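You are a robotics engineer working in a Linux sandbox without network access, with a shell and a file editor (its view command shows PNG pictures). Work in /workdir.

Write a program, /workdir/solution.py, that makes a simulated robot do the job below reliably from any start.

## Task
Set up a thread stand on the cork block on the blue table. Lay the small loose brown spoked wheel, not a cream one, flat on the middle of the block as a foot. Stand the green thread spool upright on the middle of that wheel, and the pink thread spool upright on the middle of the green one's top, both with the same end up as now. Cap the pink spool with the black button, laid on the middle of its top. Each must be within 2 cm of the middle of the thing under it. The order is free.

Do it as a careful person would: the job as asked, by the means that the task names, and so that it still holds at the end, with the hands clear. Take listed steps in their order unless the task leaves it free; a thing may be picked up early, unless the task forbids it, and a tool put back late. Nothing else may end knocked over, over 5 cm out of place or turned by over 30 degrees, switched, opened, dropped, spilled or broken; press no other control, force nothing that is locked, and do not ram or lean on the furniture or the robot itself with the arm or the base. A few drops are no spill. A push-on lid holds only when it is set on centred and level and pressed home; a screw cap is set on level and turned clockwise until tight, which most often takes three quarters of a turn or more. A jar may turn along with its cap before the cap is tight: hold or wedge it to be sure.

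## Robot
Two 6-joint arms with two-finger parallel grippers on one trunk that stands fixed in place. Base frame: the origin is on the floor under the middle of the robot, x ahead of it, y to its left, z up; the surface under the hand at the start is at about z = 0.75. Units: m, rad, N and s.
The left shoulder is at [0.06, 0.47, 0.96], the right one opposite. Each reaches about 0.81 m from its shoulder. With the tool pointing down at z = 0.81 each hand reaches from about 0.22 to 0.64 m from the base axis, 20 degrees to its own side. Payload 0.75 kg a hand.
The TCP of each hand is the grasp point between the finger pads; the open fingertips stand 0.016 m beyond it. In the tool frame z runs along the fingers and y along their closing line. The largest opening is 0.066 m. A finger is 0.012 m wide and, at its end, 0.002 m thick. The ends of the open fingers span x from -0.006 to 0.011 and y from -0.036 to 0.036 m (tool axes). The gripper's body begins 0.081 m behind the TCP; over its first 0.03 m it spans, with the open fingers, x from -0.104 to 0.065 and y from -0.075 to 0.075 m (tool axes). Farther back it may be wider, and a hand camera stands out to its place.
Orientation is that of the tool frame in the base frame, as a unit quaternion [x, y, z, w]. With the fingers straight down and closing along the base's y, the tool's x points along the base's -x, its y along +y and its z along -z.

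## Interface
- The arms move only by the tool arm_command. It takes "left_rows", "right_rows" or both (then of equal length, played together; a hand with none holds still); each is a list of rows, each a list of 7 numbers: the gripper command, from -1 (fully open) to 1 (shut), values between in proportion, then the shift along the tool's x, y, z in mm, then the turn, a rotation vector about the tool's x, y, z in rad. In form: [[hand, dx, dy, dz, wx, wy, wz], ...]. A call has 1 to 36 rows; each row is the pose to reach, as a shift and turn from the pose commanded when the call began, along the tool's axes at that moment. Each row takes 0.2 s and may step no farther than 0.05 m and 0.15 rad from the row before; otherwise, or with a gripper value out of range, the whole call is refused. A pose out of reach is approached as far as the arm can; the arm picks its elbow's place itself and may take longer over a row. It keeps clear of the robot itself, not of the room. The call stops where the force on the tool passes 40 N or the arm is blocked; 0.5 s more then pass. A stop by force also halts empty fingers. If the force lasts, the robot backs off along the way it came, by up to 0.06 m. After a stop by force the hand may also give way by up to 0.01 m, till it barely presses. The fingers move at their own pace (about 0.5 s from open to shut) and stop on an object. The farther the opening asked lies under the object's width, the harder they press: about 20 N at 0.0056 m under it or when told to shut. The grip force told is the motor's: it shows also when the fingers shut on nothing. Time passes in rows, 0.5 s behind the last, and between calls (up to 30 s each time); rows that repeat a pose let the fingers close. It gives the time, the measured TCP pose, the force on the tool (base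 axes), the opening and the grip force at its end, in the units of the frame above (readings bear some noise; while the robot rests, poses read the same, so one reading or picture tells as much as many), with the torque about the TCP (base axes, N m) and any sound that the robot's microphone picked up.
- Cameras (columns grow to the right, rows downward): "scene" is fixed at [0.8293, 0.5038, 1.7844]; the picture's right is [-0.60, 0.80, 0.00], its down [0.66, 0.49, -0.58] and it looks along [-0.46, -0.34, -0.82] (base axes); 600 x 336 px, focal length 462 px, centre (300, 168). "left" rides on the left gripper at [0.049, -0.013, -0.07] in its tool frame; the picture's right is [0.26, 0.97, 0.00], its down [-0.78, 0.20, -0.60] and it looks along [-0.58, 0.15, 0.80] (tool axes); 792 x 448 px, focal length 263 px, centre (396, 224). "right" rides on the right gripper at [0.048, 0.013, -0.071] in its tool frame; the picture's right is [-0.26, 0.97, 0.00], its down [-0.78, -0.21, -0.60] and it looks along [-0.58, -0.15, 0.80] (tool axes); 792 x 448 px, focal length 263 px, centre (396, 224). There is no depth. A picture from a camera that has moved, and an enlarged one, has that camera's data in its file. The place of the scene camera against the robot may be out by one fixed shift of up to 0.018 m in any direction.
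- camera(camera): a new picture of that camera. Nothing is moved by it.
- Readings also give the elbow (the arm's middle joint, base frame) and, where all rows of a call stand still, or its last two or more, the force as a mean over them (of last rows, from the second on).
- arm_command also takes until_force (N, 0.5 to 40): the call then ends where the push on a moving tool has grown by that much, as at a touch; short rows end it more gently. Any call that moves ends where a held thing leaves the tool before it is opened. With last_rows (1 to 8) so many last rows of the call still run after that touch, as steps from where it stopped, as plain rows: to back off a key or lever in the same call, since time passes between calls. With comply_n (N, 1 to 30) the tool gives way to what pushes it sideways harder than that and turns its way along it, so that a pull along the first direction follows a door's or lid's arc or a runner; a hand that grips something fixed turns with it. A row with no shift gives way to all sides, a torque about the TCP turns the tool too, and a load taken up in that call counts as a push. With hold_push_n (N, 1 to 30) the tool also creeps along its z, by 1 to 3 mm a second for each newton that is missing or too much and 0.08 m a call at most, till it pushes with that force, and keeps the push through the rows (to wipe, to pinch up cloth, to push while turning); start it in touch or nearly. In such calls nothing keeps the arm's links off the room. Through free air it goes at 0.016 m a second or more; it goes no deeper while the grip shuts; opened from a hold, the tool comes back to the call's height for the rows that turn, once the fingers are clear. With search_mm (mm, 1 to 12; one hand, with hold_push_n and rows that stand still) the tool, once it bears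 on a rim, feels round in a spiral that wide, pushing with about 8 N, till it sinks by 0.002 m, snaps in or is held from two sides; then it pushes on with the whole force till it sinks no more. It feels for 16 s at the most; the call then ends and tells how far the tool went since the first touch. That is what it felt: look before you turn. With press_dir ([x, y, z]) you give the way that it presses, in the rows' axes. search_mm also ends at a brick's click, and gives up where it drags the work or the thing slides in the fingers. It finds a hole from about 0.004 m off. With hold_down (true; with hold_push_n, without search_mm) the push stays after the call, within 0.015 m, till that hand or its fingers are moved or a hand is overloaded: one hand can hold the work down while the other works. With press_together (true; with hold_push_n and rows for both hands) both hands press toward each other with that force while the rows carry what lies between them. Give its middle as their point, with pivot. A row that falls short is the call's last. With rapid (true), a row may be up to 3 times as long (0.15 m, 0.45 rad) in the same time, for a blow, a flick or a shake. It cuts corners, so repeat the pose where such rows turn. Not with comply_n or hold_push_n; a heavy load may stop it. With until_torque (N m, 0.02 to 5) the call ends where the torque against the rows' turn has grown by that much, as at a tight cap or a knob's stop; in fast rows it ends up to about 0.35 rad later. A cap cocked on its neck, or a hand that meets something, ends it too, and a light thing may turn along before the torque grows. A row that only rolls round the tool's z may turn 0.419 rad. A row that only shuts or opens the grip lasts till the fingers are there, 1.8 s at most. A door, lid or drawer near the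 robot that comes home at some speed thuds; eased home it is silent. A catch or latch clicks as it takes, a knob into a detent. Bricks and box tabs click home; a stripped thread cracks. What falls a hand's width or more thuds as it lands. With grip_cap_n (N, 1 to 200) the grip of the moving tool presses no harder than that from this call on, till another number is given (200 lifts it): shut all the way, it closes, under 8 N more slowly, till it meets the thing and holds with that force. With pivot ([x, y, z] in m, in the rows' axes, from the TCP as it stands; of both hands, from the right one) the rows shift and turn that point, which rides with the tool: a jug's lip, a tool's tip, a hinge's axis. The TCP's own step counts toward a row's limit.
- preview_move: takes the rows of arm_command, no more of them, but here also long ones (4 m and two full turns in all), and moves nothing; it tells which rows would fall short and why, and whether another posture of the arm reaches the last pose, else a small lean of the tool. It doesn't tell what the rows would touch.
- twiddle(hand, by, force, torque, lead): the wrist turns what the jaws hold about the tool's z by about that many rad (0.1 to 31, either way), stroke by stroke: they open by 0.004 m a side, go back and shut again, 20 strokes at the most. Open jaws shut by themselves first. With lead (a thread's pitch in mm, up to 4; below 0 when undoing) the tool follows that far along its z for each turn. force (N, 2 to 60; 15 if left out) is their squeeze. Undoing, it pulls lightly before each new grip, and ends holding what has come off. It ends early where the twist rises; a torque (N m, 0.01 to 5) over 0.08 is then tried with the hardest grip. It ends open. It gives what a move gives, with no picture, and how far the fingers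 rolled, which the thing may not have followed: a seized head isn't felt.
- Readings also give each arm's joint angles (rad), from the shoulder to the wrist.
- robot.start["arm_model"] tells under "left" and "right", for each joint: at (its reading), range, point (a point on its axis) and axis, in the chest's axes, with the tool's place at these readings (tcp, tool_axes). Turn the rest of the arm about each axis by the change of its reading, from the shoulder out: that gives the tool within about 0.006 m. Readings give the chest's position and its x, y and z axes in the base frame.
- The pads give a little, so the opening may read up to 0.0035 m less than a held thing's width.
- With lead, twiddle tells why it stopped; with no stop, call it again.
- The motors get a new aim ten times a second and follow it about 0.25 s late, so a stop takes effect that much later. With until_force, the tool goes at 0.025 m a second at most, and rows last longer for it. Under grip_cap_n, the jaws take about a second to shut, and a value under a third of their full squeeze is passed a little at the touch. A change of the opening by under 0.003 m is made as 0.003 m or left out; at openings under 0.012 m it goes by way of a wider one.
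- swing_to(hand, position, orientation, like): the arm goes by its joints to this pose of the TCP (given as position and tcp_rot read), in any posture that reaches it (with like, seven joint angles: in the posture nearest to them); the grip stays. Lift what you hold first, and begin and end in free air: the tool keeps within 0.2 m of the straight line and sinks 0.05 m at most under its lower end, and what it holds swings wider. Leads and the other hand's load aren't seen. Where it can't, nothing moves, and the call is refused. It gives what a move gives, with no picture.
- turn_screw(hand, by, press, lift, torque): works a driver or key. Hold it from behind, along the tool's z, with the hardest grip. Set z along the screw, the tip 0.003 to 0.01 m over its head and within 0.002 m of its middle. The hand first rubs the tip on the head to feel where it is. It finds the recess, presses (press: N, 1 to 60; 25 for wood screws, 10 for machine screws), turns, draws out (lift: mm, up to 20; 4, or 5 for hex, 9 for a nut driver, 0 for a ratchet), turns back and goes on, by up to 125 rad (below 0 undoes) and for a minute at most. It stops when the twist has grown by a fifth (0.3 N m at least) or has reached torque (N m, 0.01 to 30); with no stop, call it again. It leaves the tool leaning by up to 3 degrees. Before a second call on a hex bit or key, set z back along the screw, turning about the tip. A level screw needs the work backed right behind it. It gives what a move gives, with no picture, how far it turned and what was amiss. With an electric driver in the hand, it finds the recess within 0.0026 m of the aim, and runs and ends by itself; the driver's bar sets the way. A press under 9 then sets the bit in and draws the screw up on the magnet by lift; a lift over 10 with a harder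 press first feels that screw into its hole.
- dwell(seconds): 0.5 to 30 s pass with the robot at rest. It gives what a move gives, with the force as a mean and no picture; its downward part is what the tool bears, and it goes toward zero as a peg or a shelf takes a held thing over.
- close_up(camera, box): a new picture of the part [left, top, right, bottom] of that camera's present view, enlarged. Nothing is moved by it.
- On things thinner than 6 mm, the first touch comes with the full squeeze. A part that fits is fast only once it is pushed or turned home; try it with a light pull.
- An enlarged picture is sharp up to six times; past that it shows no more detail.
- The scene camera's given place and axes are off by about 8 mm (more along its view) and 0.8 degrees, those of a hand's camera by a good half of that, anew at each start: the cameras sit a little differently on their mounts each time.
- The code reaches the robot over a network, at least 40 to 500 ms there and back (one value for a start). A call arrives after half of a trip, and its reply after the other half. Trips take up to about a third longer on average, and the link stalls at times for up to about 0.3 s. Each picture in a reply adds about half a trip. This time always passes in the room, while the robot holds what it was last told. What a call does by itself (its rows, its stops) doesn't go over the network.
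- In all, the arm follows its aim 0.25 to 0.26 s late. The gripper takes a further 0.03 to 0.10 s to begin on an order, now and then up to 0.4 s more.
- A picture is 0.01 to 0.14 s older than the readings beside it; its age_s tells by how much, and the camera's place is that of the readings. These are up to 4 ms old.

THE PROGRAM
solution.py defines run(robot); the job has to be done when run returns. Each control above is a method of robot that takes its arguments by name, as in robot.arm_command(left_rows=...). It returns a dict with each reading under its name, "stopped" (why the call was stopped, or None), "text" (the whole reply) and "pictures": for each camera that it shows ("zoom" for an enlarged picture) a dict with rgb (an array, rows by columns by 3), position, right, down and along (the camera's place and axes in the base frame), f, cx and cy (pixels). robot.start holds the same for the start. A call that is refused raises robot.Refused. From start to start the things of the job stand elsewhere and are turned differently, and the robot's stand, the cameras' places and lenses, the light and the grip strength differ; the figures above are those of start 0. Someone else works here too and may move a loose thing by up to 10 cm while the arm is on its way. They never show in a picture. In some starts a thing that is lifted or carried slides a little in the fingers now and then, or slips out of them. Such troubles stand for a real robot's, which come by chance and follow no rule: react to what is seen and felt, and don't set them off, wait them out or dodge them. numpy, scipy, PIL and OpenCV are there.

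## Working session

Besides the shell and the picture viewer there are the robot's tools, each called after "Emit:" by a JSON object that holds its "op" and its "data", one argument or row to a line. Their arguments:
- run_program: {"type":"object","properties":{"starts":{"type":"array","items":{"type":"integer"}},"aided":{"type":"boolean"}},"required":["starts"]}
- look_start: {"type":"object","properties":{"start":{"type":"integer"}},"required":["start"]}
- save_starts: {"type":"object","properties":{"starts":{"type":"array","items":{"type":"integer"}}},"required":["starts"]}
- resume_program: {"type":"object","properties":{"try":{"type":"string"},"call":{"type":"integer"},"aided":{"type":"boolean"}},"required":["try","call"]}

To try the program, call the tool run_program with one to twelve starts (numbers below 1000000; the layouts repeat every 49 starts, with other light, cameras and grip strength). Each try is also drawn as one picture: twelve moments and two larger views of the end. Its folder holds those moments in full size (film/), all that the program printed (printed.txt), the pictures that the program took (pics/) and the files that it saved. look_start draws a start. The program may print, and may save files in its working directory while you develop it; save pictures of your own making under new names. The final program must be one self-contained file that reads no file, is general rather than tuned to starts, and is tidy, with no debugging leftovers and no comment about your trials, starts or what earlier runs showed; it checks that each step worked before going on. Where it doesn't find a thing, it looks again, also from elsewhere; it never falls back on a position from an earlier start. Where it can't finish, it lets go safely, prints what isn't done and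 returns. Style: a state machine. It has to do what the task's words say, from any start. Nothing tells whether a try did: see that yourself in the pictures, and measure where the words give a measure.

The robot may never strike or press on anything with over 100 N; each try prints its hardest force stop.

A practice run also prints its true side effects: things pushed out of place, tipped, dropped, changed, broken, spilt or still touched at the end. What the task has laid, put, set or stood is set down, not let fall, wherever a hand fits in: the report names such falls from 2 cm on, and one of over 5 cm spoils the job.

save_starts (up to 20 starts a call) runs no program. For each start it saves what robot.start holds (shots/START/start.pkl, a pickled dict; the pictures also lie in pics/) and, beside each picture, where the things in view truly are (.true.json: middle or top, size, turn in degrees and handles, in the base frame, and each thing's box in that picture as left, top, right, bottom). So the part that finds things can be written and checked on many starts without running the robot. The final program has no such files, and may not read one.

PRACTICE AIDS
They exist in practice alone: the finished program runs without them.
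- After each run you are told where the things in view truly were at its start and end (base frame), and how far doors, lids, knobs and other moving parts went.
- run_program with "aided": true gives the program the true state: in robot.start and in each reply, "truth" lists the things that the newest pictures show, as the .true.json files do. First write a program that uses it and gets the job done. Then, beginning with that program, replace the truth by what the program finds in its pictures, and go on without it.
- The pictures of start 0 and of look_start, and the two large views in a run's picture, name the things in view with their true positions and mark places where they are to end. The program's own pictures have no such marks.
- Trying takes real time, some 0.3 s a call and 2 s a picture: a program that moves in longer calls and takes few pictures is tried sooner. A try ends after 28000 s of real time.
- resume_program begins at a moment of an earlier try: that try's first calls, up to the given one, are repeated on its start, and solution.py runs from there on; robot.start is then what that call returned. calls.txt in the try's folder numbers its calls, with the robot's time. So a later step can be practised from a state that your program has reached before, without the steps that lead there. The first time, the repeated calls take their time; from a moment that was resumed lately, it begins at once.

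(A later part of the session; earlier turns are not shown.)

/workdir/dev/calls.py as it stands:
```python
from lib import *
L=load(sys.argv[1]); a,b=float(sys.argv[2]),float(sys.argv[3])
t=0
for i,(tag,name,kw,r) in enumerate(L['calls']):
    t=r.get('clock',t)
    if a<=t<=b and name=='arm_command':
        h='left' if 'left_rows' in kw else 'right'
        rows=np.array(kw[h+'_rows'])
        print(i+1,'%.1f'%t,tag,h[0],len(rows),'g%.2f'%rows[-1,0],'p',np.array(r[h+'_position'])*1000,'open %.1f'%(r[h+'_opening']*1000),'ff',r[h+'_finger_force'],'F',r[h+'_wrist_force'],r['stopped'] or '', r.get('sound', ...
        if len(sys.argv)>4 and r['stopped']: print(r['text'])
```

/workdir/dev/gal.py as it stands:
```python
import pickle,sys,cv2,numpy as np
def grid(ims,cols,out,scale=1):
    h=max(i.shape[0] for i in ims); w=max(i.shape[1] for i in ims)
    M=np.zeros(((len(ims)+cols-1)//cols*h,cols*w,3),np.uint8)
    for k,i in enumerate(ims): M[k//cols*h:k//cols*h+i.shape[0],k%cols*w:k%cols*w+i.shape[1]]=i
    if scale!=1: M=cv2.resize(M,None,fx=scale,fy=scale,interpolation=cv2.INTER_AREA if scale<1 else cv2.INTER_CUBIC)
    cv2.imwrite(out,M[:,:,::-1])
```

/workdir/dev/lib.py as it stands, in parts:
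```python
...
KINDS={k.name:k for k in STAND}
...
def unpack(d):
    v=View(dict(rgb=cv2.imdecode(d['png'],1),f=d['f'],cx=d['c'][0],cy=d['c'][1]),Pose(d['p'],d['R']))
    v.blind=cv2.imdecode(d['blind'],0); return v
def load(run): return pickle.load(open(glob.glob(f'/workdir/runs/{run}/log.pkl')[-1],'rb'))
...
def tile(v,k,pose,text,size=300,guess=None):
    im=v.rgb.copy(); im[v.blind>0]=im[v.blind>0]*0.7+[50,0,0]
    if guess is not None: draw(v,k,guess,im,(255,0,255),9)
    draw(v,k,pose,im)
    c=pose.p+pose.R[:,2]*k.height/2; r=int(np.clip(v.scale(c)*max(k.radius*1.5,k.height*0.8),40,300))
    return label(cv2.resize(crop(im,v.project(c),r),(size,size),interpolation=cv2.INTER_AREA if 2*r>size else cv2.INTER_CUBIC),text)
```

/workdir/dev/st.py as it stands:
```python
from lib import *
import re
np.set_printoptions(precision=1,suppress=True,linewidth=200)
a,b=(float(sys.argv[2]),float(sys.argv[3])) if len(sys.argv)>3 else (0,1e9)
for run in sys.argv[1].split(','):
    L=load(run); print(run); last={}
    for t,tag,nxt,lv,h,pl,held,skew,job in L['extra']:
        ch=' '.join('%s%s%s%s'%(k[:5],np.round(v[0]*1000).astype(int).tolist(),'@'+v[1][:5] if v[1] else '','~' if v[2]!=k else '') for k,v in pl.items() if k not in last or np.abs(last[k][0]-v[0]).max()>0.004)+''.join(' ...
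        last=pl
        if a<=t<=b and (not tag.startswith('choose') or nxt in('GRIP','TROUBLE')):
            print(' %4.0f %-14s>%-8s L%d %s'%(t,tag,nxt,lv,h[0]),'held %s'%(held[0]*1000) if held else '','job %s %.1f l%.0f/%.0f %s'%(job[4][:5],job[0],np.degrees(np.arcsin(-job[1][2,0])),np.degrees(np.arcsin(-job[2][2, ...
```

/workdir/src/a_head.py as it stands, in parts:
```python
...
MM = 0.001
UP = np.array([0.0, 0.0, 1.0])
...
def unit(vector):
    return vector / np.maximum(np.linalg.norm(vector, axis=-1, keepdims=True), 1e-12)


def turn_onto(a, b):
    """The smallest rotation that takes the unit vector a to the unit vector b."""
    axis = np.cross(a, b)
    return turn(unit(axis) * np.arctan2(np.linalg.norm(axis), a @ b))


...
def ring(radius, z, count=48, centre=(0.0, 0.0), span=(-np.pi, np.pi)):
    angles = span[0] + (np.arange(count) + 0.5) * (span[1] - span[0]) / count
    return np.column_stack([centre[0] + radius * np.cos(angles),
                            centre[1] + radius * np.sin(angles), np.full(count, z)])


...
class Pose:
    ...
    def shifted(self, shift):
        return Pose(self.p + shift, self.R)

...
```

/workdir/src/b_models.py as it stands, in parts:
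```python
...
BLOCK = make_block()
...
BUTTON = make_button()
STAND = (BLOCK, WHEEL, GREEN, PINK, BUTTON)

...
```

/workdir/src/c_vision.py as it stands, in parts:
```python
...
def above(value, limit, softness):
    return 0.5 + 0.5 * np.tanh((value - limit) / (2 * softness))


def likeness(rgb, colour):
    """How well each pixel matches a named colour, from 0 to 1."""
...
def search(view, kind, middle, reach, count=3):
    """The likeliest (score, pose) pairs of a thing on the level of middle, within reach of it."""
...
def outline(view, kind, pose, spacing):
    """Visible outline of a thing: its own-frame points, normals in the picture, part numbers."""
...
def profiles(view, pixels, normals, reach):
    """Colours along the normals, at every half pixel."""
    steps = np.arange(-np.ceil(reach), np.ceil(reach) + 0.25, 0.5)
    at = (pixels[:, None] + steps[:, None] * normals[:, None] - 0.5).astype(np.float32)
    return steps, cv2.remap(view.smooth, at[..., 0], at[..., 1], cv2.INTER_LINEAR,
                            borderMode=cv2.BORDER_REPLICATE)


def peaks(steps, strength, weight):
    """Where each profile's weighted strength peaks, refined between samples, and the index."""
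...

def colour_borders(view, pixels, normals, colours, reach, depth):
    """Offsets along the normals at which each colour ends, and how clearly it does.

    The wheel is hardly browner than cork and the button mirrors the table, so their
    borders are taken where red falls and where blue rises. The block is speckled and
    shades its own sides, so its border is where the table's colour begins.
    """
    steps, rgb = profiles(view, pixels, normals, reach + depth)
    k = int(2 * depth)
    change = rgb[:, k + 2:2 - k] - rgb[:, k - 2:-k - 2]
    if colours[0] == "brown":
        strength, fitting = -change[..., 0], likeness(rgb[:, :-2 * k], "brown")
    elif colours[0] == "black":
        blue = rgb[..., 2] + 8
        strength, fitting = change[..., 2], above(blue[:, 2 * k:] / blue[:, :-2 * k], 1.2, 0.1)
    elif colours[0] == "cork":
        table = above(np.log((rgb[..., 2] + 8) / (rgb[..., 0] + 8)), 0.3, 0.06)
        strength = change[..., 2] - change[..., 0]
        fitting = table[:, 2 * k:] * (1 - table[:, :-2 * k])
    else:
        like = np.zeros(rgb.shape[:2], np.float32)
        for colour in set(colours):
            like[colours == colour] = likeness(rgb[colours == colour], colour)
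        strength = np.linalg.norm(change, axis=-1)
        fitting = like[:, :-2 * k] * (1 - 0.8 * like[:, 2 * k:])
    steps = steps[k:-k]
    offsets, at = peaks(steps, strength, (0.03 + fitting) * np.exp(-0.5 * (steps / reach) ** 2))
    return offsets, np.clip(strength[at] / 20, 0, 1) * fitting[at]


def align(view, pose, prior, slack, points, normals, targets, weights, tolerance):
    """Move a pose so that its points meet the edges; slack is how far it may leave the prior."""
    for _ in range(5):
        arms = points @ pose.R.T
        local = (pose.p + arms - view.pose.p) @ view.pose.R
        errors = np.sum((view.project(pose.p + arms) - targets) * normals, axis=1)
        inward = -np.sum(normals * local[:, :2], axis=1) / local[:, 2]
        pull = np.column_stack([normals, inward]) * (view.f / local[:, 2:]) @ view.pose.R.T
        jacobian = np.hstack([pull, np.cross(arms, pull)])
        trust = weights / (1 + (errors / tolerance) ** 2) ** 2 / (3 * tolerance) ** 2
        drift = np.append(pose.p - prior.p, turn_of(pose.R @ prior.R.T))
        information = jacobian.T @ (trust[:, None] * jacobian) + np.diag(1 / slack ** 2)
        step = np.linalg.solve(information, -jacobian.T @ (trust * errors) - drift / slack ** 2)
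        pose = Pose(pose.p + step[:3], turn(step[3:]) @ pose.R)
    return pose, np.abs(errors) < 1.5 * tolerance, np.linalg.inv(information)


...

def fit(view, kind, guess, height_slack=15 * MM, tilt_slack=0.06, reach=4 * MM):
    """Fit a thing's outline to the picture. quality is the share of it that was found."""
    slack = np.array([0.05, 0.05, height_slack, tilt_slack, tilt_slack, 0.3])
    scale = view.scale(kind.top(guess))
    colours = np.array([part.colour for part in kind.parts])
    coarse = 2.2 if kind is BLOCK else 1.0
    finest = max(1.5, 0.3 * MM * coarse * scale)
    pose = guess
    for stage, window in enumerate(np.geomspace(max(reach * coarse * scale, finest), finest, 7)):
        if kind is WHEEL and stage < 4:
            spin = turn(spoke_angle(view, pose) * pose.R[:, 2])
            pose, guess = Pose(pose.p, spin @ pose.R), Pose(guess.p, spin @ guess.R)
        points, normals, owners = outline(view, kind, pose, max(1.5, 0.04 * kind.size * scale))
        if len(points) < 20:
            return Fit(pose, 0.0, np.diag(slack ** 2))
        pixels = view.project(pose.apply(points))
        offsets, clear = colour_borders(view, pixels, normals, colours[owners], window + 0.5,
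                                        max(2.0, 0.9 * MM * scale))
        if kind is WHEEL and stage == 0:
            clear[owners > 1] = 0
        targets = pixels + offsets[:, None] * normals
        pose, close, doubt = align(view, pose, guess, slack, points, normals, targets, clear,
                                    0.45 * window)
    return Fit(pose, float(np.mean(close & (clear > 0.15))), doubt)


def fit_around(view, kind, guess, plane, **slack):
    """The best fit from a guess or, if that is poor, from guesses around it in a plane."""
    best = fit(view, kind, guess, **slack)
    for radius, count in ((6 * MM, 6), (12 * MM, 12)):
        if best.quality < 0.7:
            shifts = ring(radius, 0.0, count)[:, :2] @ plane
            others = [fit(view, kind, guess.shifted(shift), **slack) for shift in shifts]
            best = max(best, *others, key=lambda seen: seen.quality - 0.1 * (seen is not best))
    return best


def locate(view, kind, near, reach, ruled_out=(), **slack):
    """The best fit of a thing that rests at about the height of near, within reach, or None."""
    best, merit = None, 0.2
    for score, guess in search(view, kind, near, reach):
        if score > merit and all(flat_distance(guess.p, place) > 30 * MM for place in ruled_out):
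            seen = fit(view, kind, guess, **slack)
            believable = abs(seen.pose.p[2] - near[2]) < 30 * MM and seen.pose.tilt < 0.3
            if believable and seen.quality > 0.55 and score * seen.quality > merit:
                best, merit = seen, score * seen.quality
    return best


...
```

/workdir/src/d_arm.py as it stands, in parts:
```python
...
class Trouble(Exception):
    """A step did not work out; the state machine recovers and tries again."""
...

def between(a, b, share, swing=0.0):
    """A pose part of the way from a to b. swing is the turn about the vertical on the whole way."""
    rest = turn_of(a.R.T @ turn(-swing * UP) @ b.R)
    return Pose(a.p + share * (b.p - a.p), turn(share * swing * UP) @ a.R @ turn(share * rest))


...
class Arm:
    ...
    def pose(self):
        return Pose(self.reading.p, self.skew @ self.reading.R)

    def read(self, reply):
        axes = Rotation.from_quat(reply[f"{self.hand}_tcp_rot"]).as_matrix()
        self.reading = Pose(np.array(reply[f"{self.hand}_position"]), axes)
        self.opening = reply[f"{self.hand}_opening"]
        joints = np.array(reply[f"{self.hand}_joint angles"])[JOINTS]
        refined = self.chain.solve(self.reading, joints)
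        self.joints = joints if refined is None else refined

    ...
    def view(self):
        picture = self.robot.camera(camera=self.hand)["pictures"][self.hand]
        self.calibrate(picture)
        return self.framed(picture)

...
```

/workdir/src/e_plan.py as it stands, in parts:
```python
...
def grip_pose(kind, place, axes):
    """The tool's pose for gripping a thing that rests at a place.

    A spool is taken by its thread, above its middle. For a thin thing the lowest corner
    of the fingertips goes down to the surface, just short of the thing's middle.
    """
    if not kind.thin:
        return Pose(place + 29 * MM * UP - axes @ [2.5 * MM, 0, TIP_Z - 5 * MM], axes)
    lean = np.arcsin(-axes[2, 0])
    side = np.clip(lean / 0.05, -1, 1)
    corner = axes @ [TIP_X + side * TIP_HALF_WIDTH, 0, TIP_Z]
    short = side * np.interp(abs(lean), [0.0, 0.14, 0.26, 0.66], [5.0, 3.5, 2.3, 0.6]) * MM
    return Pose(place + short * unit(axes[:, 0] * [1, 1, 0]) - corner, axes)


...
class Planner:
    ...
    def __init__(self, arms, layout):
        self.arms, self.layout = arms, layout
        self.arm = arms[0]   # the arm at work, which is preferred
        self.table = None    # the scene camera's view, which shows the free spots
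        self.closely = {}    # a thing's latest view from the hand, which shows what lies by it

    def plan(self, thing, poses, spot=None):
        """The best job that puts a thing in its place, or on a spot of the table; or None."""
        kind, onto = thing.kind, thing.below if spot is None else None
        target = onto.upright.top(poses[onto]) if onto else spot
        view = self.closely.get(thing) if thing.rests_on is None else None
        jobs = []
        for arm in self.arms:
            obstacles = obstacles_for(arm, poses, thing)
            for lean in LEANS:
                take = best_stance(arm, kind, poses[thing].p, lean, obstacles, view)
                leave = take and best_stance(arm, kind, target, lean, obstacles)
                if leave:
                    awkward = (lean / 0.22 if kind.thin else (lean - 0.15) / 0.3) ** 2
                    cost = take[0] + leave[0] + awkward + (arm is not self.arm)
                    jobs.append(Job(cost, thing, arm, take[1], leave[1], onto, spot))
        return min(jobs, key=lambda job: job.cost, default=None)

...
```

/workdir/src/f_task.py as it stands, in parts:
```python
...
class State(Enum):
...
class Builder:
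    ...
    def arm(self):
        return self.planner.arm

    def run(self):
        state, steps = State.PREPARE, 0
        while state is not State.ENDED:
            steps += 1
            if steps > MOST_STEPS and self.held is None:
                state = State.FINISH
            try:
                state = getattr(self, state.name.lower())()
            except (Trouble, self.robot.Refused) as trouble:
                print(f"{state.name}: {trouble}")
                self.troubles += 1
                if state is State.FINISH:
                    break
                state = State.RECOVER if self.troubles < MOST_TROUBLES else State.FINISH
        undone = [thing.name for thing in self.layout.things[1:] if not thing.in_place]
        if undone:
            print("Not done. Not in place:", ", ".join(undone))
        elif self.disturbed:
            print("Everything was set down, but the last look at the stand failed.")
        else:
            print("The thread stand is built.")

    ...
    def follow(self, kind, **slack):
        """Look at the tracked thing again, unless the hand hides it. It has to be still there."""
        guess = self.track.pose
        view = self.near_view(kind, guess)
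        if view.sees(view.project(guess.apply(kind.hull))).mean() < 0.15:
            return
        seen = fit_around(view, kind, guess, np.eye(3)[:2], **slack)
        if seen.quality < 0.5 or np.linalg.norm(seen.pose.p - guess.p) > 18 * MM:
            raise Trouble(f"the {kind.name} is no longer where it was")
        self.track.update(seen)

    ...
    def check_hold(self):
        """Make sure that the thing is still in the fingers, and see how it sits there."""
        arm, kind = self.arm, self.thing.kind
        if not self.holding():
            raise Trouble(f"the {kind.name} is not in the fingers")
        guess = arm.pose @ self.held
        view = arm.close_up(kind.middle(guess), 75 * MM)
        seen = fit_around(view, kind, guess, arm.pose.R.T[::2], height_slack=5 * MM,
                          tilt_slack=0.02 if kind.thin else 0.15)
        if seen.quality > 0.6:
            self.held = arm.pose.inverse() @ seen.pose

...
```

```bash
cd /workdir/dev && python st.py 010_start5 100 190 | cut -c1-200; python st.py 010_start23 0 200 | cut -c1-200; cat > show2.py <<'E'
"""best fit per picture"""
from lib import *
import re
ims=[]
for run in sys.argv[1].split(','):
  L=load(run); groups={}
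  for i,f in enumerate(L['fits']):
    t=f"{i} {f['tag']} | {f['kind']}"
    if re.search(sys.argv[2],t) and 'png' in f['view'] and f['kind'] in KINDS:
        groups.setdefault((id(f['view']),f['kind']),[]).append((i,f))
  for g in list(groups.values())[:int(sys.argv[5]) if len(sys.argv)>5 else 30]:
    i,f=max(g,key=lambda x:x[1]['q']); g0=g[0][1]
    print(run,i,f['tag'],f['kind'],'n',len(g),'q0 %.2f q %.2f'%(g0['q'],f['q']),'d',(f['pose'][0]-g0['guess'][0])*1000)
    ims.append(tile(unpack(f['view']),KINDS[f['kind']],Pose(*f['pose']),f"{run[9:]}:{i} {f['tag'][:20]} q{f['q']:.2f}",int(sys.argv[4]) if len(sys.argv)>4 else 300,Pose(*g0['guess'])))
print(len(ims)); grid(ims[:30],int(sys.argv[3]) if len(sys.argv)>3 else 5,'/workdir/view/m0.png')
E
python show2.py 010_start5,010_start23 "^\d+ (sight|grip) green . green|^\d+ (sight|grip) brown . brown" 6 260 18
```

```text
010_start5
  110 inspect green >CHOOSE   L2 l   cork [515, -25, 751] brown[513, -24, 781]@cork 
  114 sight green   >CHOOSE   L2 l   green[537, 93, 751]
  114 choose green  >GRIP     L2 l  job green 3.5 l38/38  
  132 grip green    >TROUBLE  L2 l   
  139 recover green >CHOOSE   L2 l   
  142 inspect green >CHOOSE   L2 l   
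  147 sight green   >CHOOSE   L2 l   
  147 choose green  >GRIP     L2 l  job green 3.5 l38/38  
  166 grip green    >TROUBLE  L2 l   
  173 recover green >CHOOSE   L2 l   
  177 inspect green >CHOOSE   L2 l   
  181 sight green   >CHOOSE   L2 l   
  181 choose green  >GRIP     L2 l  job green 3.5 l38/38  
010_start23
   17 prepare       >CHOOSE   L1 l   cork [521, 0, 750] brown[278, 191, 750] green[503, 219, 750] pink [315, 3, 750] black[459, -36, 750]
   35 inspect brown >CHOOSE   L1 l   cork [541, -23, 746] brown[298, 169, 746] green[523, 197, 746] pink [335, -19, 746] black[480, -59, 746]
   42 sight brown   >CHOOSE   L1 l   brown[297, 184, 746]
   42 choose brown  >GRIP     L1 l  job brown 12.2 l38/38  
   57 grip brown    >TROUBLE  L1 l   
   64 recover brown >CHOOSE   L1 l   
   71 inspect brown >CHOOSE   L1 l   
   78 sight brown   >CHOOSE   L1 l   
   78 choose brown  >GRIP     L1 l  job brown 12.4 l38/38  
   94 grip brown    >TROUBLE  L1 l   
  101 recover brown >CHOOSE   L1 l   
  108 inspect brown >CHOOSE   L1 l   
  116 sight brown   >CHOOSE   L1 l   
  116 choose brown  >GRIP     L1 l  job brown 12.4 l38/38  
  131 grip brown    >TROUBLE  L1 l   
  138 recover brown >CHOOSE   L1 l   
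  145 inspect brown >CHOOSE   L1 l   
  152 sight brown   >CHOOSE   L1 l   
  152 choose brown  >GRIP     L1 l  job brown 12.3 l38/38  
  186 grip brown    >CARRY    L1 l held [ 8.2  0.  17.4]   -brown
  196 carry brown   >SET_DOWN L1 l held [ 8.3  0.  17.4]  
010_start5 6 sight brown brown wheel n 1 q0 0.94 q 0.94 d [-0.56  0.4   1.81]
010_start5 7 sight brown brown wheel n 1 q0 1.00 q 1.00 d [ 1.01  1.26 -3.27]
010_start5 9 grip brown brown wheel n 1 q0 1.00 q 1.00 d [ 1.83 -1.1  -0.46]
010_start5 10 grip brown brown wheel n 1 q0 1.00 q 1.00 d [ 1.31 -0.93  0.03]
010_start5 11 grip brown brown wheel n 1 q0 1.00 q 1.00 d [ 0.21 -0.12 -0.13]
010_start5 12 grip brown brown wheel n 1 q0 1.00 q 1.00 d [0.1  0.25 0.  ]
010_start5 13 grip brown brown wheel n 1 q0 0.99 q 0.99 d [ 1.17 -0.3  -0.1 ]
010_start5 14 grip brown brown wheel n 1 q0 0.97 q 0.97 d [-0.03 -0.06  0.11]
010_start5 83 sight green green spool n 1 q0 0.92 q 0.92 d [-0.19  0.   -0.56]
010_start5 84 sight green green spool n 1 q0 0.83 q 0.83 d [-0.64  0.29  1.12]
010_start5 85 grip green green spool n 1 q0 0.80 q 0.80 d [ 4.45  6.99 -0.08]
010_start5 92 grip green green spool n 19 q0 0.64 q 0.67 d [-0.08  0.87 -0.19]
010_start5 122 grip green green spool n 19 q0 0.43 q 0.51 d [1.06 0.6  0.52]
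010_start5 127 sight green green spool n 1 q0 0.89 q 0.89 d [-0.93 -1.19 -1.02]
010_start5 128 sight green green spool n 1 q0 0.84 q 0.84 d [-0.77  0.46  1.05]
010_start5 134 grip green green spool n 7 q0 0.47 q 0.79 d [5.33 7.48 0.19]
010_start5 136 grip green green spool n 19 q0 0.70 q 0.70 d [ 0.23  0.94 -0.37]
010_start5 172 grip green green spool n 19 q0 0.45 q 0.50 d [1.   0.44 0.31]
010_start23 6 sight brown brown wheel n 1 q0 0.99 q 0.99 d [0.45 0.39 1.49]
010_start23 7 sight brown brown wheel n 1 q0 1.00 q 1.00 d [ 0.4  -0.36 -0.87]
010_start23 16 grip brown brown wheel n 19 q0 0.04 q 0.16 d [-7.45 -2.63  3.03]
010_start23 28 sight brown brown wheel n 1 q0 0.99 q 0.99 d [ 0.27 -0.05  2.51]
010_start23 29 sight brown brown wheel n 1 q0 1.00 q 1.00 d [ 0.65 -0.64 -1.39]
010_start23 38 grip brown brown wheel n 19 q0 0.03 q 0.17 d [-6.97 -0.98  3.61]
010_start23 50 sight brown brown wheel n 1 q0 0.99 q 0.99 d [-0.31  0.94  2.35]
010_start23 51 sight brown brown wheel n 1 q0 1.00 q 1.00 d [ 0.43 -0.5  -1.4 ]
010_start23 61 grip brown brown wheel n 19 q0 0.05 q 0.19 d [-2.14 -6.53  5.91]
010_start23 72 sight brown brown wheel n 1 q0 0.99 q 0.99 d [ 0.28 -0.06  2.84]
010_start23 73 sight brown brown wheel n 1 q0 1.00 q 1.00 d [ 0.48 -0.52 -1.46]
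010_start23 82 grip brown brown wheel n 19 q0 0.05 q 1.00 d [-10.92  -7.42   5.03]
010_start23 93 grip brown brown wheel n 1 q0 1.00 q 1.00 d [-0.52  0.71  0.36]
010_start23 94 grip brown brown wheel n 1 q0 1.00 q 1.00 d [-0.01 -0.22  0.06]
010_start23 95 grip brown brown wheel n 1 q0 1.00 q 1.00 d [ 0.24 -0.21  0.3 ]
010_start23 96 grip brown brown wheel n 1 q0 1.00 q 1.00 d [1.62 0.04 0.14]
010_start23 97 grip brown brown wheel n 1 q0 0.98 q 0.98 d [-0.01 -0.05 -0.  ]
010_start23 109 sight green green spool n 1 q0 0.94 q 0.94 d [-1.8  -0.26  1.08]
36
```

View /workdir/view/m0.png

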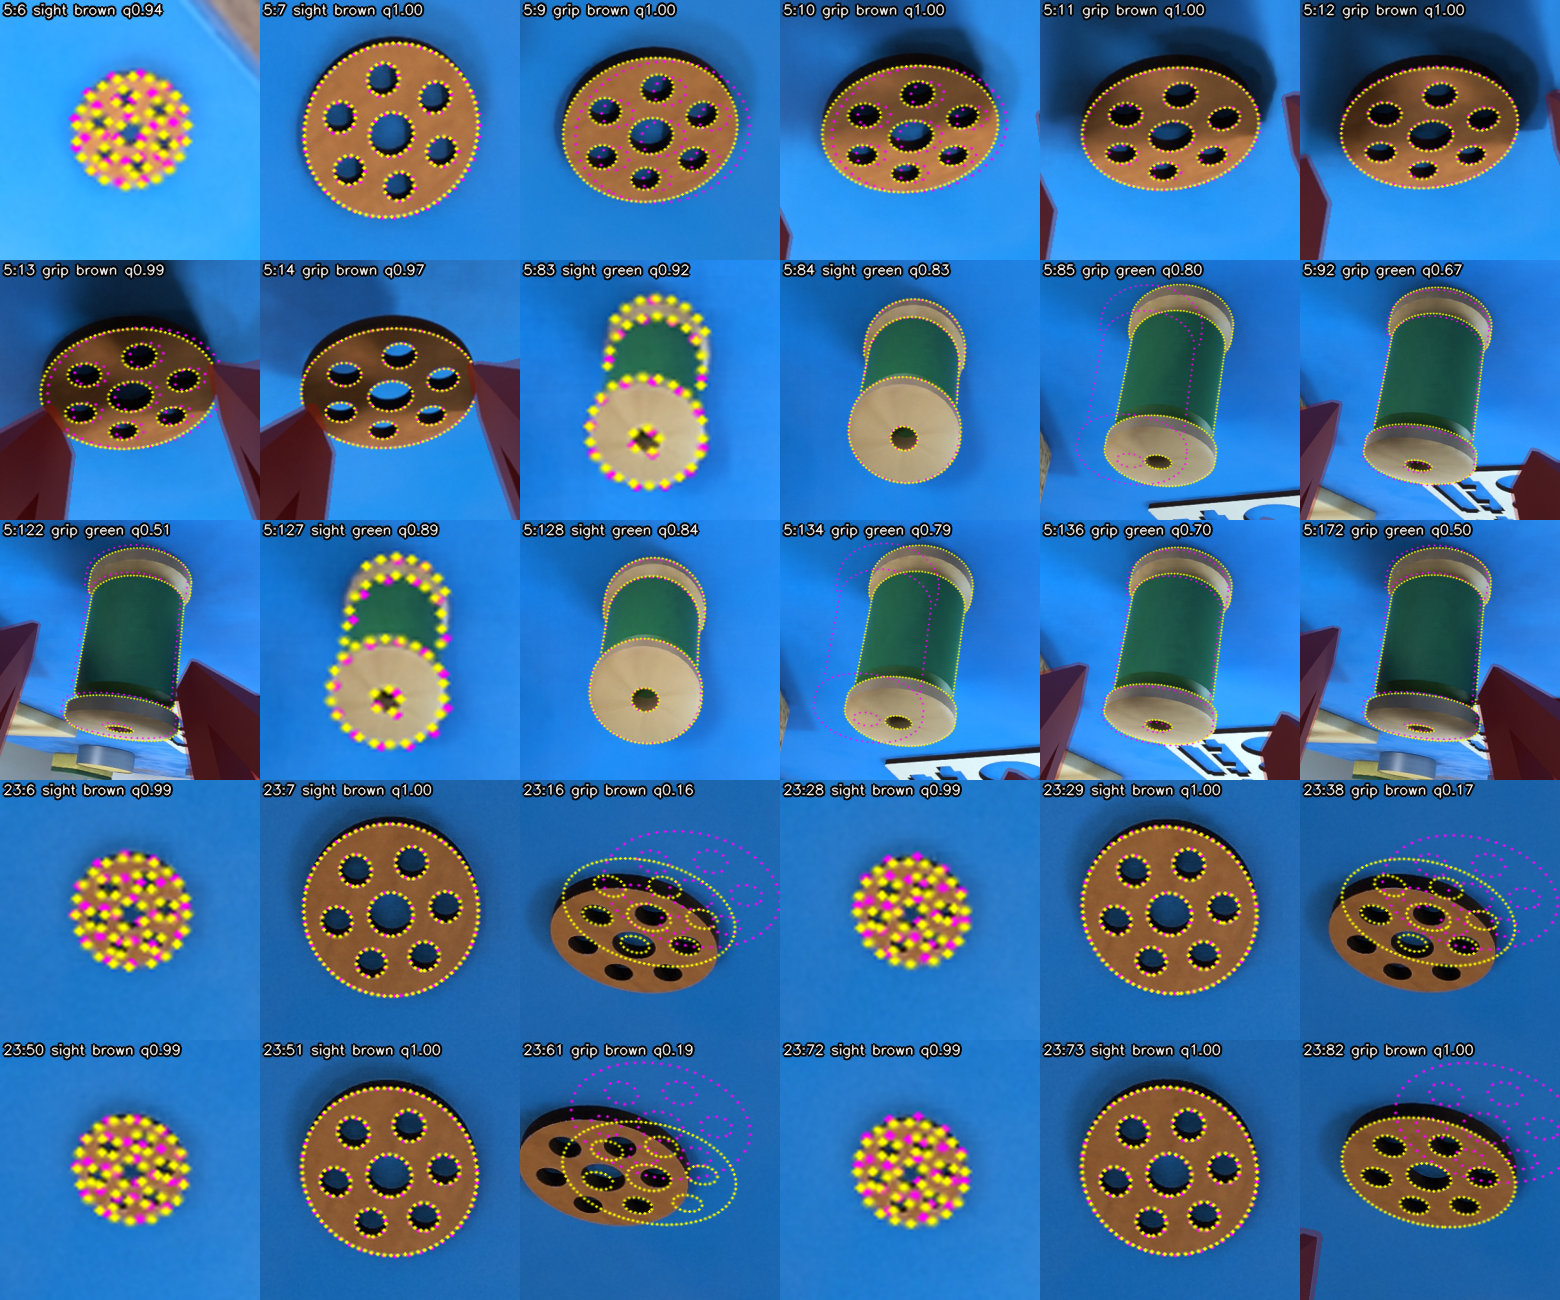

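```bash
cd /workdir && python - <<'E'
p='src/c_vision.py'; s=open(p).read()
old=s[s.index('def colour_borders'):s.index('def align')]
new='''def colour_borders(view, pixels, normals, colours, reach, depth):
    """Offsets along the normals at which each colour ends, and how clearly it does.

    The wheel is hardly browner than cork and the button mirrors the table, so their
    borders are taken where red falls and where blue rises. Cork and the spools' rims lose
    their colour in the shade, so theirs are also where that of the table or thread begins.
    """
    steps, rgb = profiles(view, pixels, normals, reach + depth)
    k = int(2 * depth)
    inside, outside = np.s_[:, :-2 * k], np.s_[:, 2 * k:]
    change = rgb[:, k + 2:2 - k] - rgb[:, k - 2:-k - 2]
    red, _, blue = np.moveaxis(rgb + 8, -1, 0)
    if colours[0] == "brown":
        strength, fitting = -change[..., 0], likeness(rgb[inside], "brown")
    elif colours[0] == "black":
        strength, fitting = change[..., 2], above(blue[outside] / blue[inside], 1.2, 0.1)
    elif colours[0] == "cork":
        table = above(np.log(blue / red), 0.3, 0.06)
        strength, fitting = change[..., 2] - change[..., 0], table[outside] * (1 - table[inside])
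    else:
        own, beyond = np.zeros_like(red), likeness(rgb, "blue")
        for colour in set(colours):
            like = likeness(rgb, colour)
            own[colours == colour] = like[colours == colour]
            if colour in THREADS:
                beyond[colours != colour] = np.maximum(beyond, like)[colours != colour]
        strength = np.linalg.norm(change, axis=-1)
        fitting = np.maximum(own[inside] * (1 - 0.8 * own[outside]),
                             0.7 * beyond[outside] * (1 - beyond[inside]))
    steps = steps[k:-k]
    offsets, at = peaks(steps, strength, (0.03 + fitting) * np.exp(-0.5 * (steps / reach) ** 2))
    return offsets, np.clip(strength[at] / 20, 0, 1) * fitting[at]


'''
s=s.replace(old,new)
old=s[s.index('def fit_around'):s.index('def locate')]
new='''def fit_around(view, kind, guess, **slack):
    """The best fit from a guess or, while that is poor, from wider and wider rings around it."""
    best = fit(view, kind, guess, **slack)
    across = turn_onto(UP, unit(guess.p - view.pose.p))
    for step in (1, 2, 3):
        if best.quality < 0.7:
            shifts = ring(step * 5.5 * MM, 0.0, 6 * step) @ across.T
            others = [fit(view, kind, guess.shifted(shift), **slack) for shift in shifts]
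            best = max(best, *others, key=lambda seen: seen.quality - 0.1 * (seen is not best))
    return best


'''
s=s.replace(old,new)
open(p,'w').write(s)
p='src/b_models.py'; s=open(p).read()
s=s.replace('''STAND = (BLOCK''','''THREADS = ("green", "pink")
STAND = (BLOCK''')
open(p,'w').write(s)
p='src/f_task.py'; s=open(p).read()
s=s.replace("fit_around(view, kind, guess, np.eye(3)[:2], **slack)","fit_around(view, kind, guess, **slack)")
s=s.replace("> 18 * MM:\n            raise Trouble(f\"the {kind.name} is no","> 24 * MM:\n            raise Trouble(f\"the {kind.name} is no")
s=s.replace('''fit_around(view, kind, guess, arm.pose.R.T[::2], height_slack=5 * MM,''','''fit_around(view, kind, guess, height_slack=5 * MM,''')
s=s.replace('''                self.troubles += 1
''','''                self.troubles += 1
                if state in (State.GRIP, State.SET_DOWN):
                    self.planner.failed.append(self.job)
''')
open(p,'w').write(s)
p='src/e_plan.py'; s=open(p).read()
s=s.replace('''what lies by it
''','''what lies by it
        self.failed = []     # jobs that went wrong, whose stances are avoided
''')
s=s.replace('''                    cost = take[0] + leave[0] + awkward + (arm is not self.arm)
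''','''                    failures = sum(job.thing is thing and job.arm is arm
                                   and abs(lean_of(job.take) - lean) < 0.01 for job in self.failed)
                    cost = take[0] + leave[0] + awkward + (arm is not self.arm) + failures ** 2
''')
s=s.replace("    lean = np.arcsin(-axes[2, 0])\n","    lean = lean_of(axes)\n")
open(p,'w').write(s)
p='src/d_arm.py'; s=open(p).read()
s=s.replace('''def between(''','''def lean_of(axes):
    return float(np.arcsin(-axes[2, 0]))


def between(''')
open(p,'w').write(s)
E
cd dev; cat > reall.py <<'E'
"""refit the best logged fit of each picture from its first guess; report quality statistics"""
from lib import *
import re,collections
st=collections.defaultdict(list); ims=[]
for run in sys.argv[1].split(','):
  L=load(run); groups={}
  for i,f in enumerate(L['fits']):
    t=f"{i} {f['tag']} | {f['kind']}"
    if re.search(sys.argv[2],t) and 'png' in f['view'] and f['kind'] in KINDS:
        groups.setdefault((id(f['view']),f['kind']),[]).append((i,f))
  for g in list(groups.values())[:int(sys.argv[3])]:
    i,f=max(g,key=lambda x:x[1]['q']); g0=g[0][1]; v=unpack(f['view']); k=KINDS[f['kind']]
    r=fit_around(v,k,Pose(*g0['guess']),**g0['k'])
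    d=np.linalg.norm(r.pose.p-f['pose'][0])*1000
    st[f['tag'].split()[0],k.name].append((f['q'],r.quality,d))
    if r.quality<0.72 or d>1.5:
        print(run,i,f['tag'],k.name,'q %.2f>%.2f d %.1f'%(f['q'],r.quality,d))
        ims.append(tile(v,k,r.pose,f"{run[9:]}:{i} {f['tag'][:20]} q{r.quality:.2f}",260,Pose(*g0['guess'])))
for key,a in sorted(st.items()):
    a=np.array(a); print(key,len(a),'old min %.2f med %.2f | new min %.2f med %.2f | d med %.2f max %.1f'%(a[:,0].min(),np.median(a[:,0]),a[:,1].min(),np.median(a[:,1]),np.median(a[:,2]),a[:,2].max()))
if ims: grid(ims[:30],6,'/workdir/view/m0.png')
E
python reall.py 010_start5,010_start23,010_start2,010_start9,010_start13,010_start19,010_start30,010_start39 "^\d+ (grip|carry|set_down)" 70
```

```text
010_start5 25 carry brown brown wheel q 0.59>0.57 d 0.3
010_start5 35 set_down brown brown wheel q 0.57>0.57 d 0.0
010_start5 55 set_down brown brown wheel q 0.66>0.66 d 0.0
010_start5 271 grip green green spool q 0.39>0.78 d 4.0
010_start5 371 grip green green spool q 0.42>0.79 d 3.9
010_start5 416 grip green green spool q 0.45>0.71 d 0.3
010_start5 455 grip green green spool q 0.44>0.72 d 2.3
010_start5 516 grip green green spool q 0.46>0.74 d 2.1
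010_start5 555 grip green green spool q 0.46>0.81 d 3.8
010_start5 710 grip green green spool q 0.45>0.81 d 2.2
010_start5 792 grip green green spool q 0.46>0.74 d 1.8
010_start5 912 grip green green spool q 0.46>0.75 d 3.9
010_start23 16 grip brown brown wheel q 0.16>1.00 d 6.8
010_start23 38 grip brown brown wheel q 0.17>1.00 d 7.7
010_start23 61 grip brown brown wheel q 0.19>1.00 d 8.9
010_start23 146 carry green green spool q 0.77>0.71 d 0.5
010_start23 154 set_down green green spool q 0.72>0.68 d 0.5
010_start23 202 grip black black button q 0.71>0.65 d 1.3
010_start23 219 grip black black button q 0.71>0.71 d 0.0
010_start23 220 grip black black button q 0.70>0.70 d 0.0
010_start23 223 grip black black button q 0.72>0.67 d 0.4
010_start23 241 grip black black button q 0.70>0.70 d 0.0
010_start2 23 set_down brown brown wheel q 0.63>0.62 d 0.1
010_start2 51 set_down brown brown wheel q 0.67>0.67 d 0.2
010_start9 21 set_down brown brown wheel q 0.63>0.62 d 0.1
010_start9 36 set_down brown brown wheel q 0.67>0.67 d 0.0
010_start9 58 set_down brown brown wheel q 0.71>0.70 d 0.1
010_start9 86 grip green green spool q 0.58>0.69 d 0.1
010_start9 113 grip green green spool q 0.84>0.66 d 1.9
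010_start13 21 set_down brown brown wheel q 0.65>0.64 d 0.1
010_start13 41 set_down brown brown wheel q 0.64>0.63 d 0.1
010_start13 146 grip black black button q 0.70>0.69 d 0.1
010_start13 165 grip black black button q 0.69>0.65 d 1.1
010_start13 180 grip black black button q 0.71>0.71 d 0.0
010_start13 181 grip black black button q 0.71>0.71 d 0.0
010_start13 182 grip black black button q 0.72>0.72 d 0.0
010_start13 184 grip black black button q 0.72>0.72 d 0.0
010_start13 186 grip black black button q 0.71>0.71 d 0.0
010_start13 187 grip black black button q 0.70>0.70 d 0.0
010_start19 92 grip black black button q 0.71>0.71 d 0.0
010_start30 20 set_down brown brown wheel q 0.57>0.57 d 0.0
010_start30 42 set_down brown brown wheel q 0.63>0.63 d 0.0
010_start30 58 set_down brown brown wheel q 0.68>0.68 d 0.0
010_start30 99 grip green green spool q 0.63>0.66 d 0.0
010_start30 101 grip green green spool q 0.65>0.94 d 2.1
010_start30 136 grip green green spool q 0.59>0.65 d 0.1
010_start30 192 grip pink pink spool q 0.00>0.00 d 0.0
010_start30 231 set_down pink green spool q 0.61>0.63 d 0.3
010_start30 266 grip black black button q 0.60>0.60 d 0.3
010_start30 281 grip black black button q 0.64>0.64 d 0.0
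010_start30 309 grip black black button q 0.65>0.61 d 7.2
010_start30 322 grip black black button q 0.65>0.63 d 0.3
010_start30 342 grip black black button q 0.65>0.64 d 0.1
010_start30 366 grip black black button q 0.63>0.59 d 8.2
010_start30 382 grip black black button q 0.61>0.59 d 0.4
010_start30 401 grip black black button q 0.63>0.62 d 0.0
010_start30 423 grip black black button q 0.60>0.57 d 5.3
010_start30 433 grip black black button q 0.64>0.64 d 0.0
010_start30 469 grip black black button q 0.68>0.68 d 0.1
010_start30 480 set_down black black button q 0.71>0.69 d 0.4
010_start39 26 set_down brown brown wheel q 0.65>0.63 d 0.2
010_start39 38 set_down brown brown wheel q 0.61>0.60 d 0.1
010_start39 71 grip green green spool q 0.63>0.67 d 0.0
010_start39 95 grip green green spool q 0.84>0.67 d 2.1
('carry', 'black button') 7 old min 0.75 med 0.92 | new min 0.75 med 0.92 | d med 0.00 max 0.0
('carry', 'brown wheel') 8 old min 0.59 med 0.84 | new min 0.57 med 0.84 | d med 0.00 max 0.3
('carry', 'green spool') 7 old min 0.77 med 0.88 | new min 0.71 med 0.90 | d med 0.01 max 0.5
('carry', 'pink spool') 7 old min 0.89 med 0.96 | new min 0.89 med 0.96 | d med 0.00 max 0.0
('grip', 'black button') 82 old min 0.60 med 0.82 | new min 0.57 med 0.82 | d med 0.00 max 8.2
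('grip', 'brown wheel') 55 old min 0.16 med 1.00 | new min 0.87 med 1.00 | d med 0.00 max 8.9
('grip', 'green spool') 91 old min 0.39 med 0.71 | new min 0.65 med 0.95 | d med 0.07 max 4.0
('grip', 'pink spool') 36 old min 0.00 med 0.95 | new min 0.00 med 0.96 | d med 0.01 max 0.1
('set_down', 'black button') 21 old min 0.71 med 0.89 | new min 0.69 med 0.89 | d med 0.00 max 0.4
('set_down', 'brown wheel') 50 old min 0.57 med 0.86 | new min 0.57 med 0.86 | d med 0.00 max 0.2
('set_down', 'cork block') 29 old min 0.82 med 0.92 | new min 0.82 med 0.92 | d med 0.00 max 0.0
('set_down', 'green spool') 49 old min 0.61 med 0.86 | new min 0.63 med 0.87 | d med 0.01 max 0.5
('set_down', 'pink spool') 49 old min 0.87 med 0.96 | new min 0.88 med 0.96 | d med 0.01 max 0.2
```

View /workdir/view/m0.png

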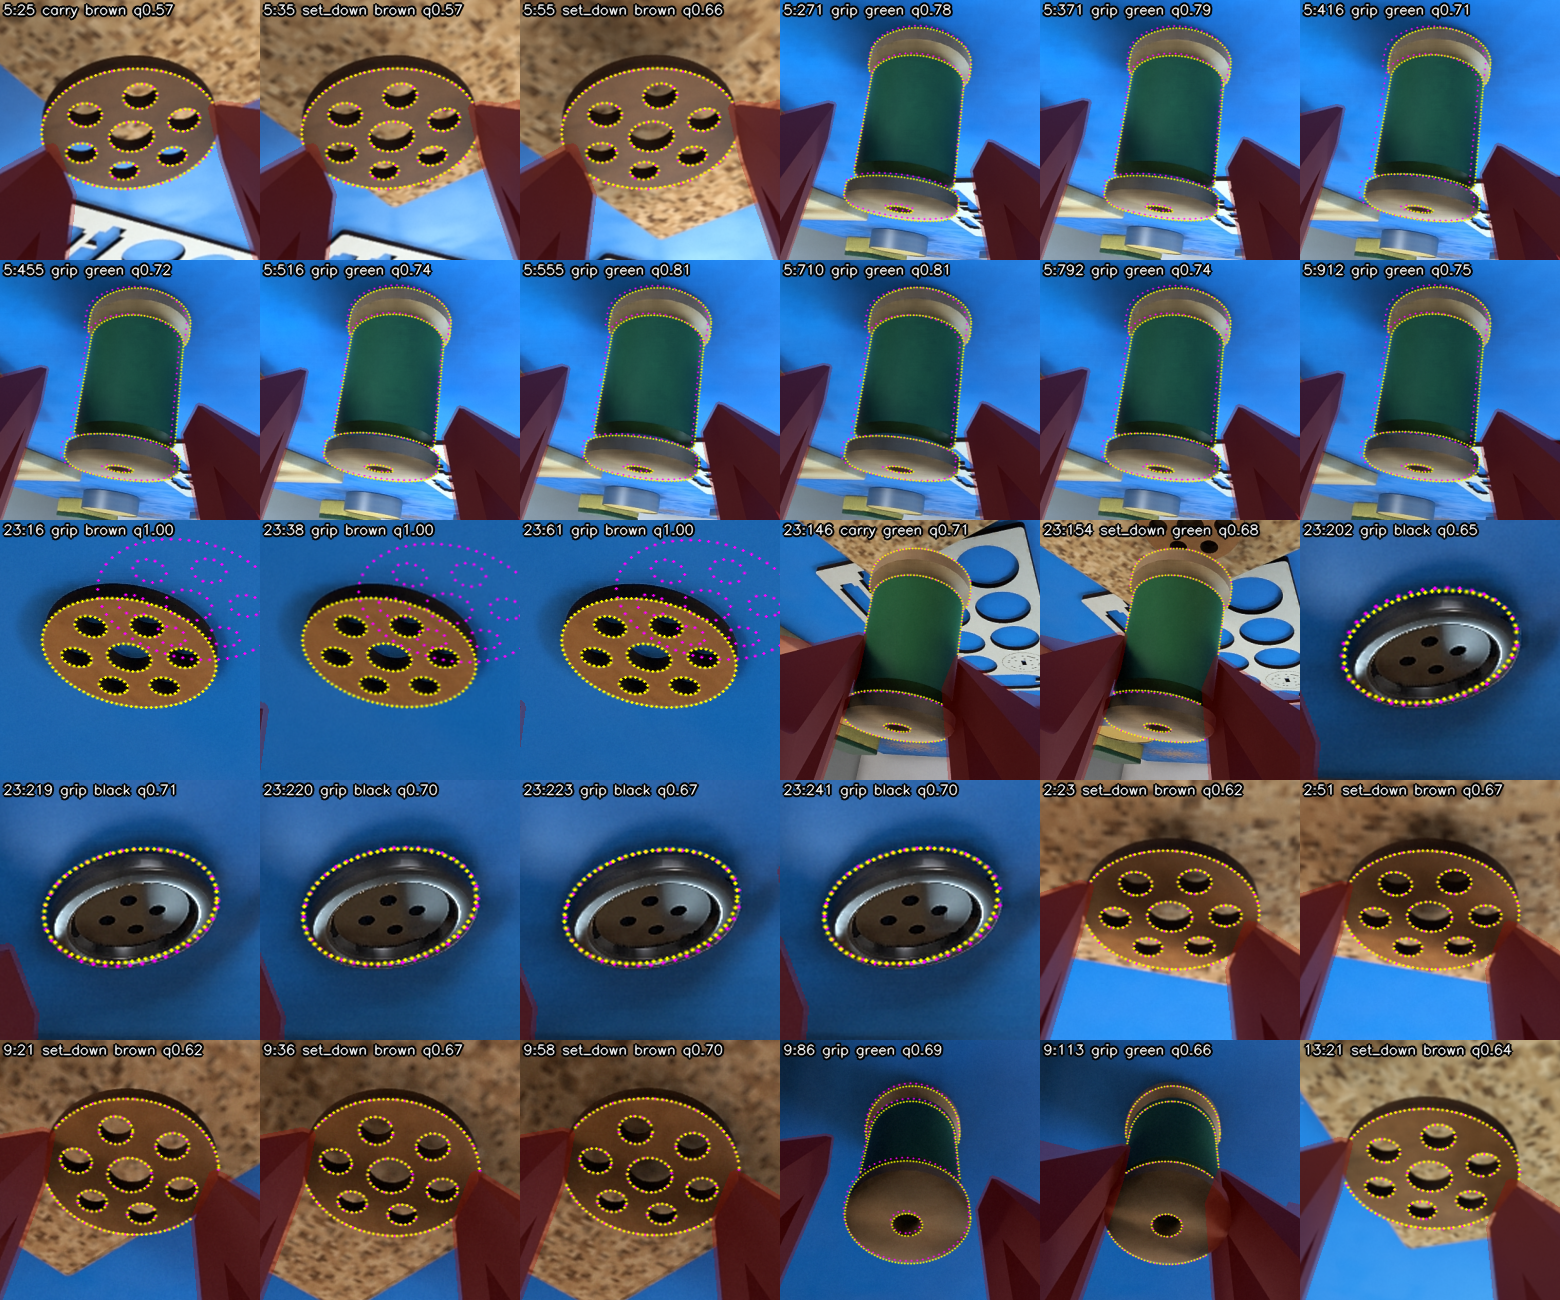

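```bash
cd /workdir && python - <<'E'
p='src/c_vision.py'; s=open(p).read()
s=s.replace('''def fit(view, kind, guess, height_slack=15 * MM, tilt_slack=0.06, reach=4 * MM):
    """Fit a thing's outline to the picture. quality is the share of it that was found."""''','''def fit(view, kind, guess, height_slack=15 * MM, tilt_slack=0.06, reach=4 * MM, start=0.0):
    """Fit a thing's outline to the picture. quality is the share of it that was found.

    The fit begins at the guess shifted by start, and seeks edges within reach of the outline.
    """''')
s=s.replace("    pose = guess\n    for stage","    pose = guess.shifted(start)\n    for stage")
s=s.replace("fit(view, kind, guess.shifted(shift), **slack) for shift in shifts]","fit(view, kind, guess, start=shift, **slack) for shift in shifts]")
open(p,'w').write(s)
E
cd dev; python st.py 010_start2 180 340 | cut -c1-180; python calls.py 010_start2 215 265; python show2.py 010_start2,010_start30 "^\d+ (grip) black . black" 6 260 15
```

```text
010_start2
  190 set_down pink >RELEASE  L3 l held [18.3 -0.5 36.2]  
  196 release pink  >CHOOSE   L4 l   pink [394, 160, 827]@green
  201 inspect pink  >CHOOSE   L4 l   
  206 sight black   >CHOOSE   L4 l   
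  206 choose black  >GRIP     L4 l  job black 6.1 l27/27  
  240 grip black    >TROUBLE  L4 l held [ 8.5  0.1 20.6]   -black
  247 recover black >CHOOSE   L4 l   
  252 inspect black >CHOOSE   L4 l   
  259 find black    >CHOOSE   L4 l   black[538, 21, 750]
  264 sight black   >CHOOSE   L4 l   
  264 choose black  >GRIP     L4 l  job black 7.0 l27/27  
  300 grip black    >CARRY    L4 l held [ 7.6  0.  17.5]   -black
  309 carry black   >SET_DOWN L4 l held [ 7.5  0.  17.7]  
  319 set_down black>RELEASE  L4 l held [ 7.5  0.  17.6]  
  324 release black >CHOOSE   L5 l   black[394, 160, 869]@pink 
  327 inspect black >CHOOSE   L5 l   
  333 finish black  >ENDED    L5 l   
129 218.5 grip black l 13 g-0.07 p [525.5  28.5 780.5] open 35.1 ff 0.0 F [5.6, -5.7, -2.6]  
131 221.2 grip black l 9 g-0.07 p [530.3  24.7 773. ] open 35.1 ff 0.1 F [7.1, -6.2, -1.9]  
133 223.7 grip black l 8 g-0.07 p [531.8  23.7 769.5] open 35.1 ff 0.0 F [-14.7, 13.4, 1.1]  
135 226.1 grip black l 7 g-0.07 p [529.7  24.7 772.2] open 35.1 ff 0.1 F [-2.1, 3.1, -1.9]  
137 228.6 grip black l 8 g-0.07 p [531.8  22.6 769.7] open 35.1 ff 0.1 F [-0.4, 0.9, 0.2]  
139 230.9 grip black l 7 g-0.07 p [529.7  24.5 770.9] open 35.1 ff 0.2 F [4.0, -3.0, -2.9]  
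141 233.2 grip black l 7 g-0.07 p [530.9  22.6 769.7] open 35.1 ff 0.1 F [7.6, -7.9, -1.0]  
143 235.6 grip black l 7 g-0.07 p [529.3  24.6 773.4] open 35.1 ff 0.1 F [-3.2, 2.0, -2.7]  
145 238.1 grip black l 8 g-0.07 p [529.8  24.3 771.6] open 35.1 ff 0.1 F [-17.0, 14.5, 1.7]  
147 240.0 grip black l 4 g1.00 p [532.1  23.3 773.8] open 0.0 ff 25.9 F [4.0, -5.5, 1.3]  
148 242.3 recover black l 4 g-0.36 p [531.5  24.1 772.5] open 44.8 ff 0.1 F [-6.8, 6.5, 0.2]  
149 243.7 recover black l 4 g-0.36 p [531.6  24.  772.7] open 44.8 ff 0.1 F [-6.8, 5.2, -0.8]  
150 247.4 recover black l 15 g-0.36 p [532.3  24.2 924.5] open 44.8 ff 0.1 F [-8.2, 8.6, -3.8]  
151 252.4 inspect black l 21 g-1.00 p [354.  202.1 923.6] open 65.9 ff 0.0 F [-3.4, 2.1, -4.3]  
154 258.6 find black l 21 g-1.00 p [460.5  34.3 966.4] open 65.9 ff 0.0 F [-2.7, 3.0, -1.8]  
156 263.7 sight black l 15 g-1.00 p [492.5  63.9 923.8] open 65.9 ff 0.1 F [-6.1, 6.6, -4.2]  
010_start2 153 grip black black button n 1 q0 0.95 q 0.95 d [-0.88 -3.74  1.59]
010_start2 154 grip black black button n 1 q0 0.93 q 0.93 d [-0.39 -0.43  0.33]
010_start2 155 grip black black button n 1 q0 0.92 q 0.92 d [ 0.57 -0.6  -0.09]
010_start2 156 grip black black button n 1 q0 0.90 q 0.90 d [ 0.97 -0.54 -0.61]
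010_start2 157 grip black black button n 1 q0 0.90 q 0.90 d [-0.07  0.12 -0.13]
010_start2 158 grip black black button n 1 q0 0.87 q 0.87 d [ 0.38 -0.48 -0.49]
010_start2 159 grip black black button n 1 q0 0.90 q 0.90 d [ 0.16  0.12 -0.15]
010_start2 160 grip black black button n 1 q0 0.89 q 0.89 d [ 0.15 -0.07 -0.22]
010_start2 161 grip black black button n 1 q0 0.95 q 0.95 d [-0.02 -0.01 -0.04]
010_start2 162 grip black black button n 1 q0 0.91 q 0.91 d [-0.4  -0.1  -0.26]
010_start2 176 grip black black button n 1 q0 0.94 q 0.94 d [-0.98 -2.98  2.02]
010_start2 177 grip black black button n 1 q0 0.94 q 0.94 d [-0.13 -0.25  0.43]
010_start2 178 grip black black button n 1 q0 0.94 q 0.94 d [0.68 0.02 0.25]
010_start2 179 grip black black button n 1 q0 0.91 q 0.91 d [ 0.54 -0.61 -0.81]
010_start2 180 grip black black button n 1 q0 0.92 q 0.92 d [ 0.27 -0.1  -0.01]
010_start30 266 grip black black button n 19 q0 0.40 q 0.60 d [5.37 6.68 1.82]
010_start30 281 grip black black button n 19 q0 0.64 q 0.64 d [-0.89 -2.66  0.12]
010_start30 309 grip black black button n 19 q0 0.61 q 0.65 d [-3.19 -7.34  3.01]
010_start30 322 grip black black button n 19 q0 0.63 q 0.65 d [-0.98 -1.75  0.76]
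010_start30 342 grip black black button n 19 q0 0.64 q 0.65 d [-0.02 -0.29  0.15]
010_start30 366 grip black black button n 19 q0 0.59 q 0.63 d [-3.36 -7.48  2.91]
010_start30 382 grip black black button n 19 q0 0.59 q 0.61 d [-0.51 -0.43  0.31]
010_start30 401 grip black black button n 19 q0 0.62 q 0.63 d [-0.45 -0.61  0.24]
010_start30 423 grip black black button n 19 q0 0.57 q 0.60 d [-3.05 -6.96  2.71]
010_start30 433 grip black black button n 19 q0 0.64 q 0.64 d [-0.72 -1.53  0.88]
010_start30 469 grip black black button n 19 q0 0.68 q 0.68 d [ 2.01  0.14 -0.33]
010_start30 471 grip black black button n 1 q0 0.84 q 0.84 d [-0.56 -1.12  0.38]
27
```

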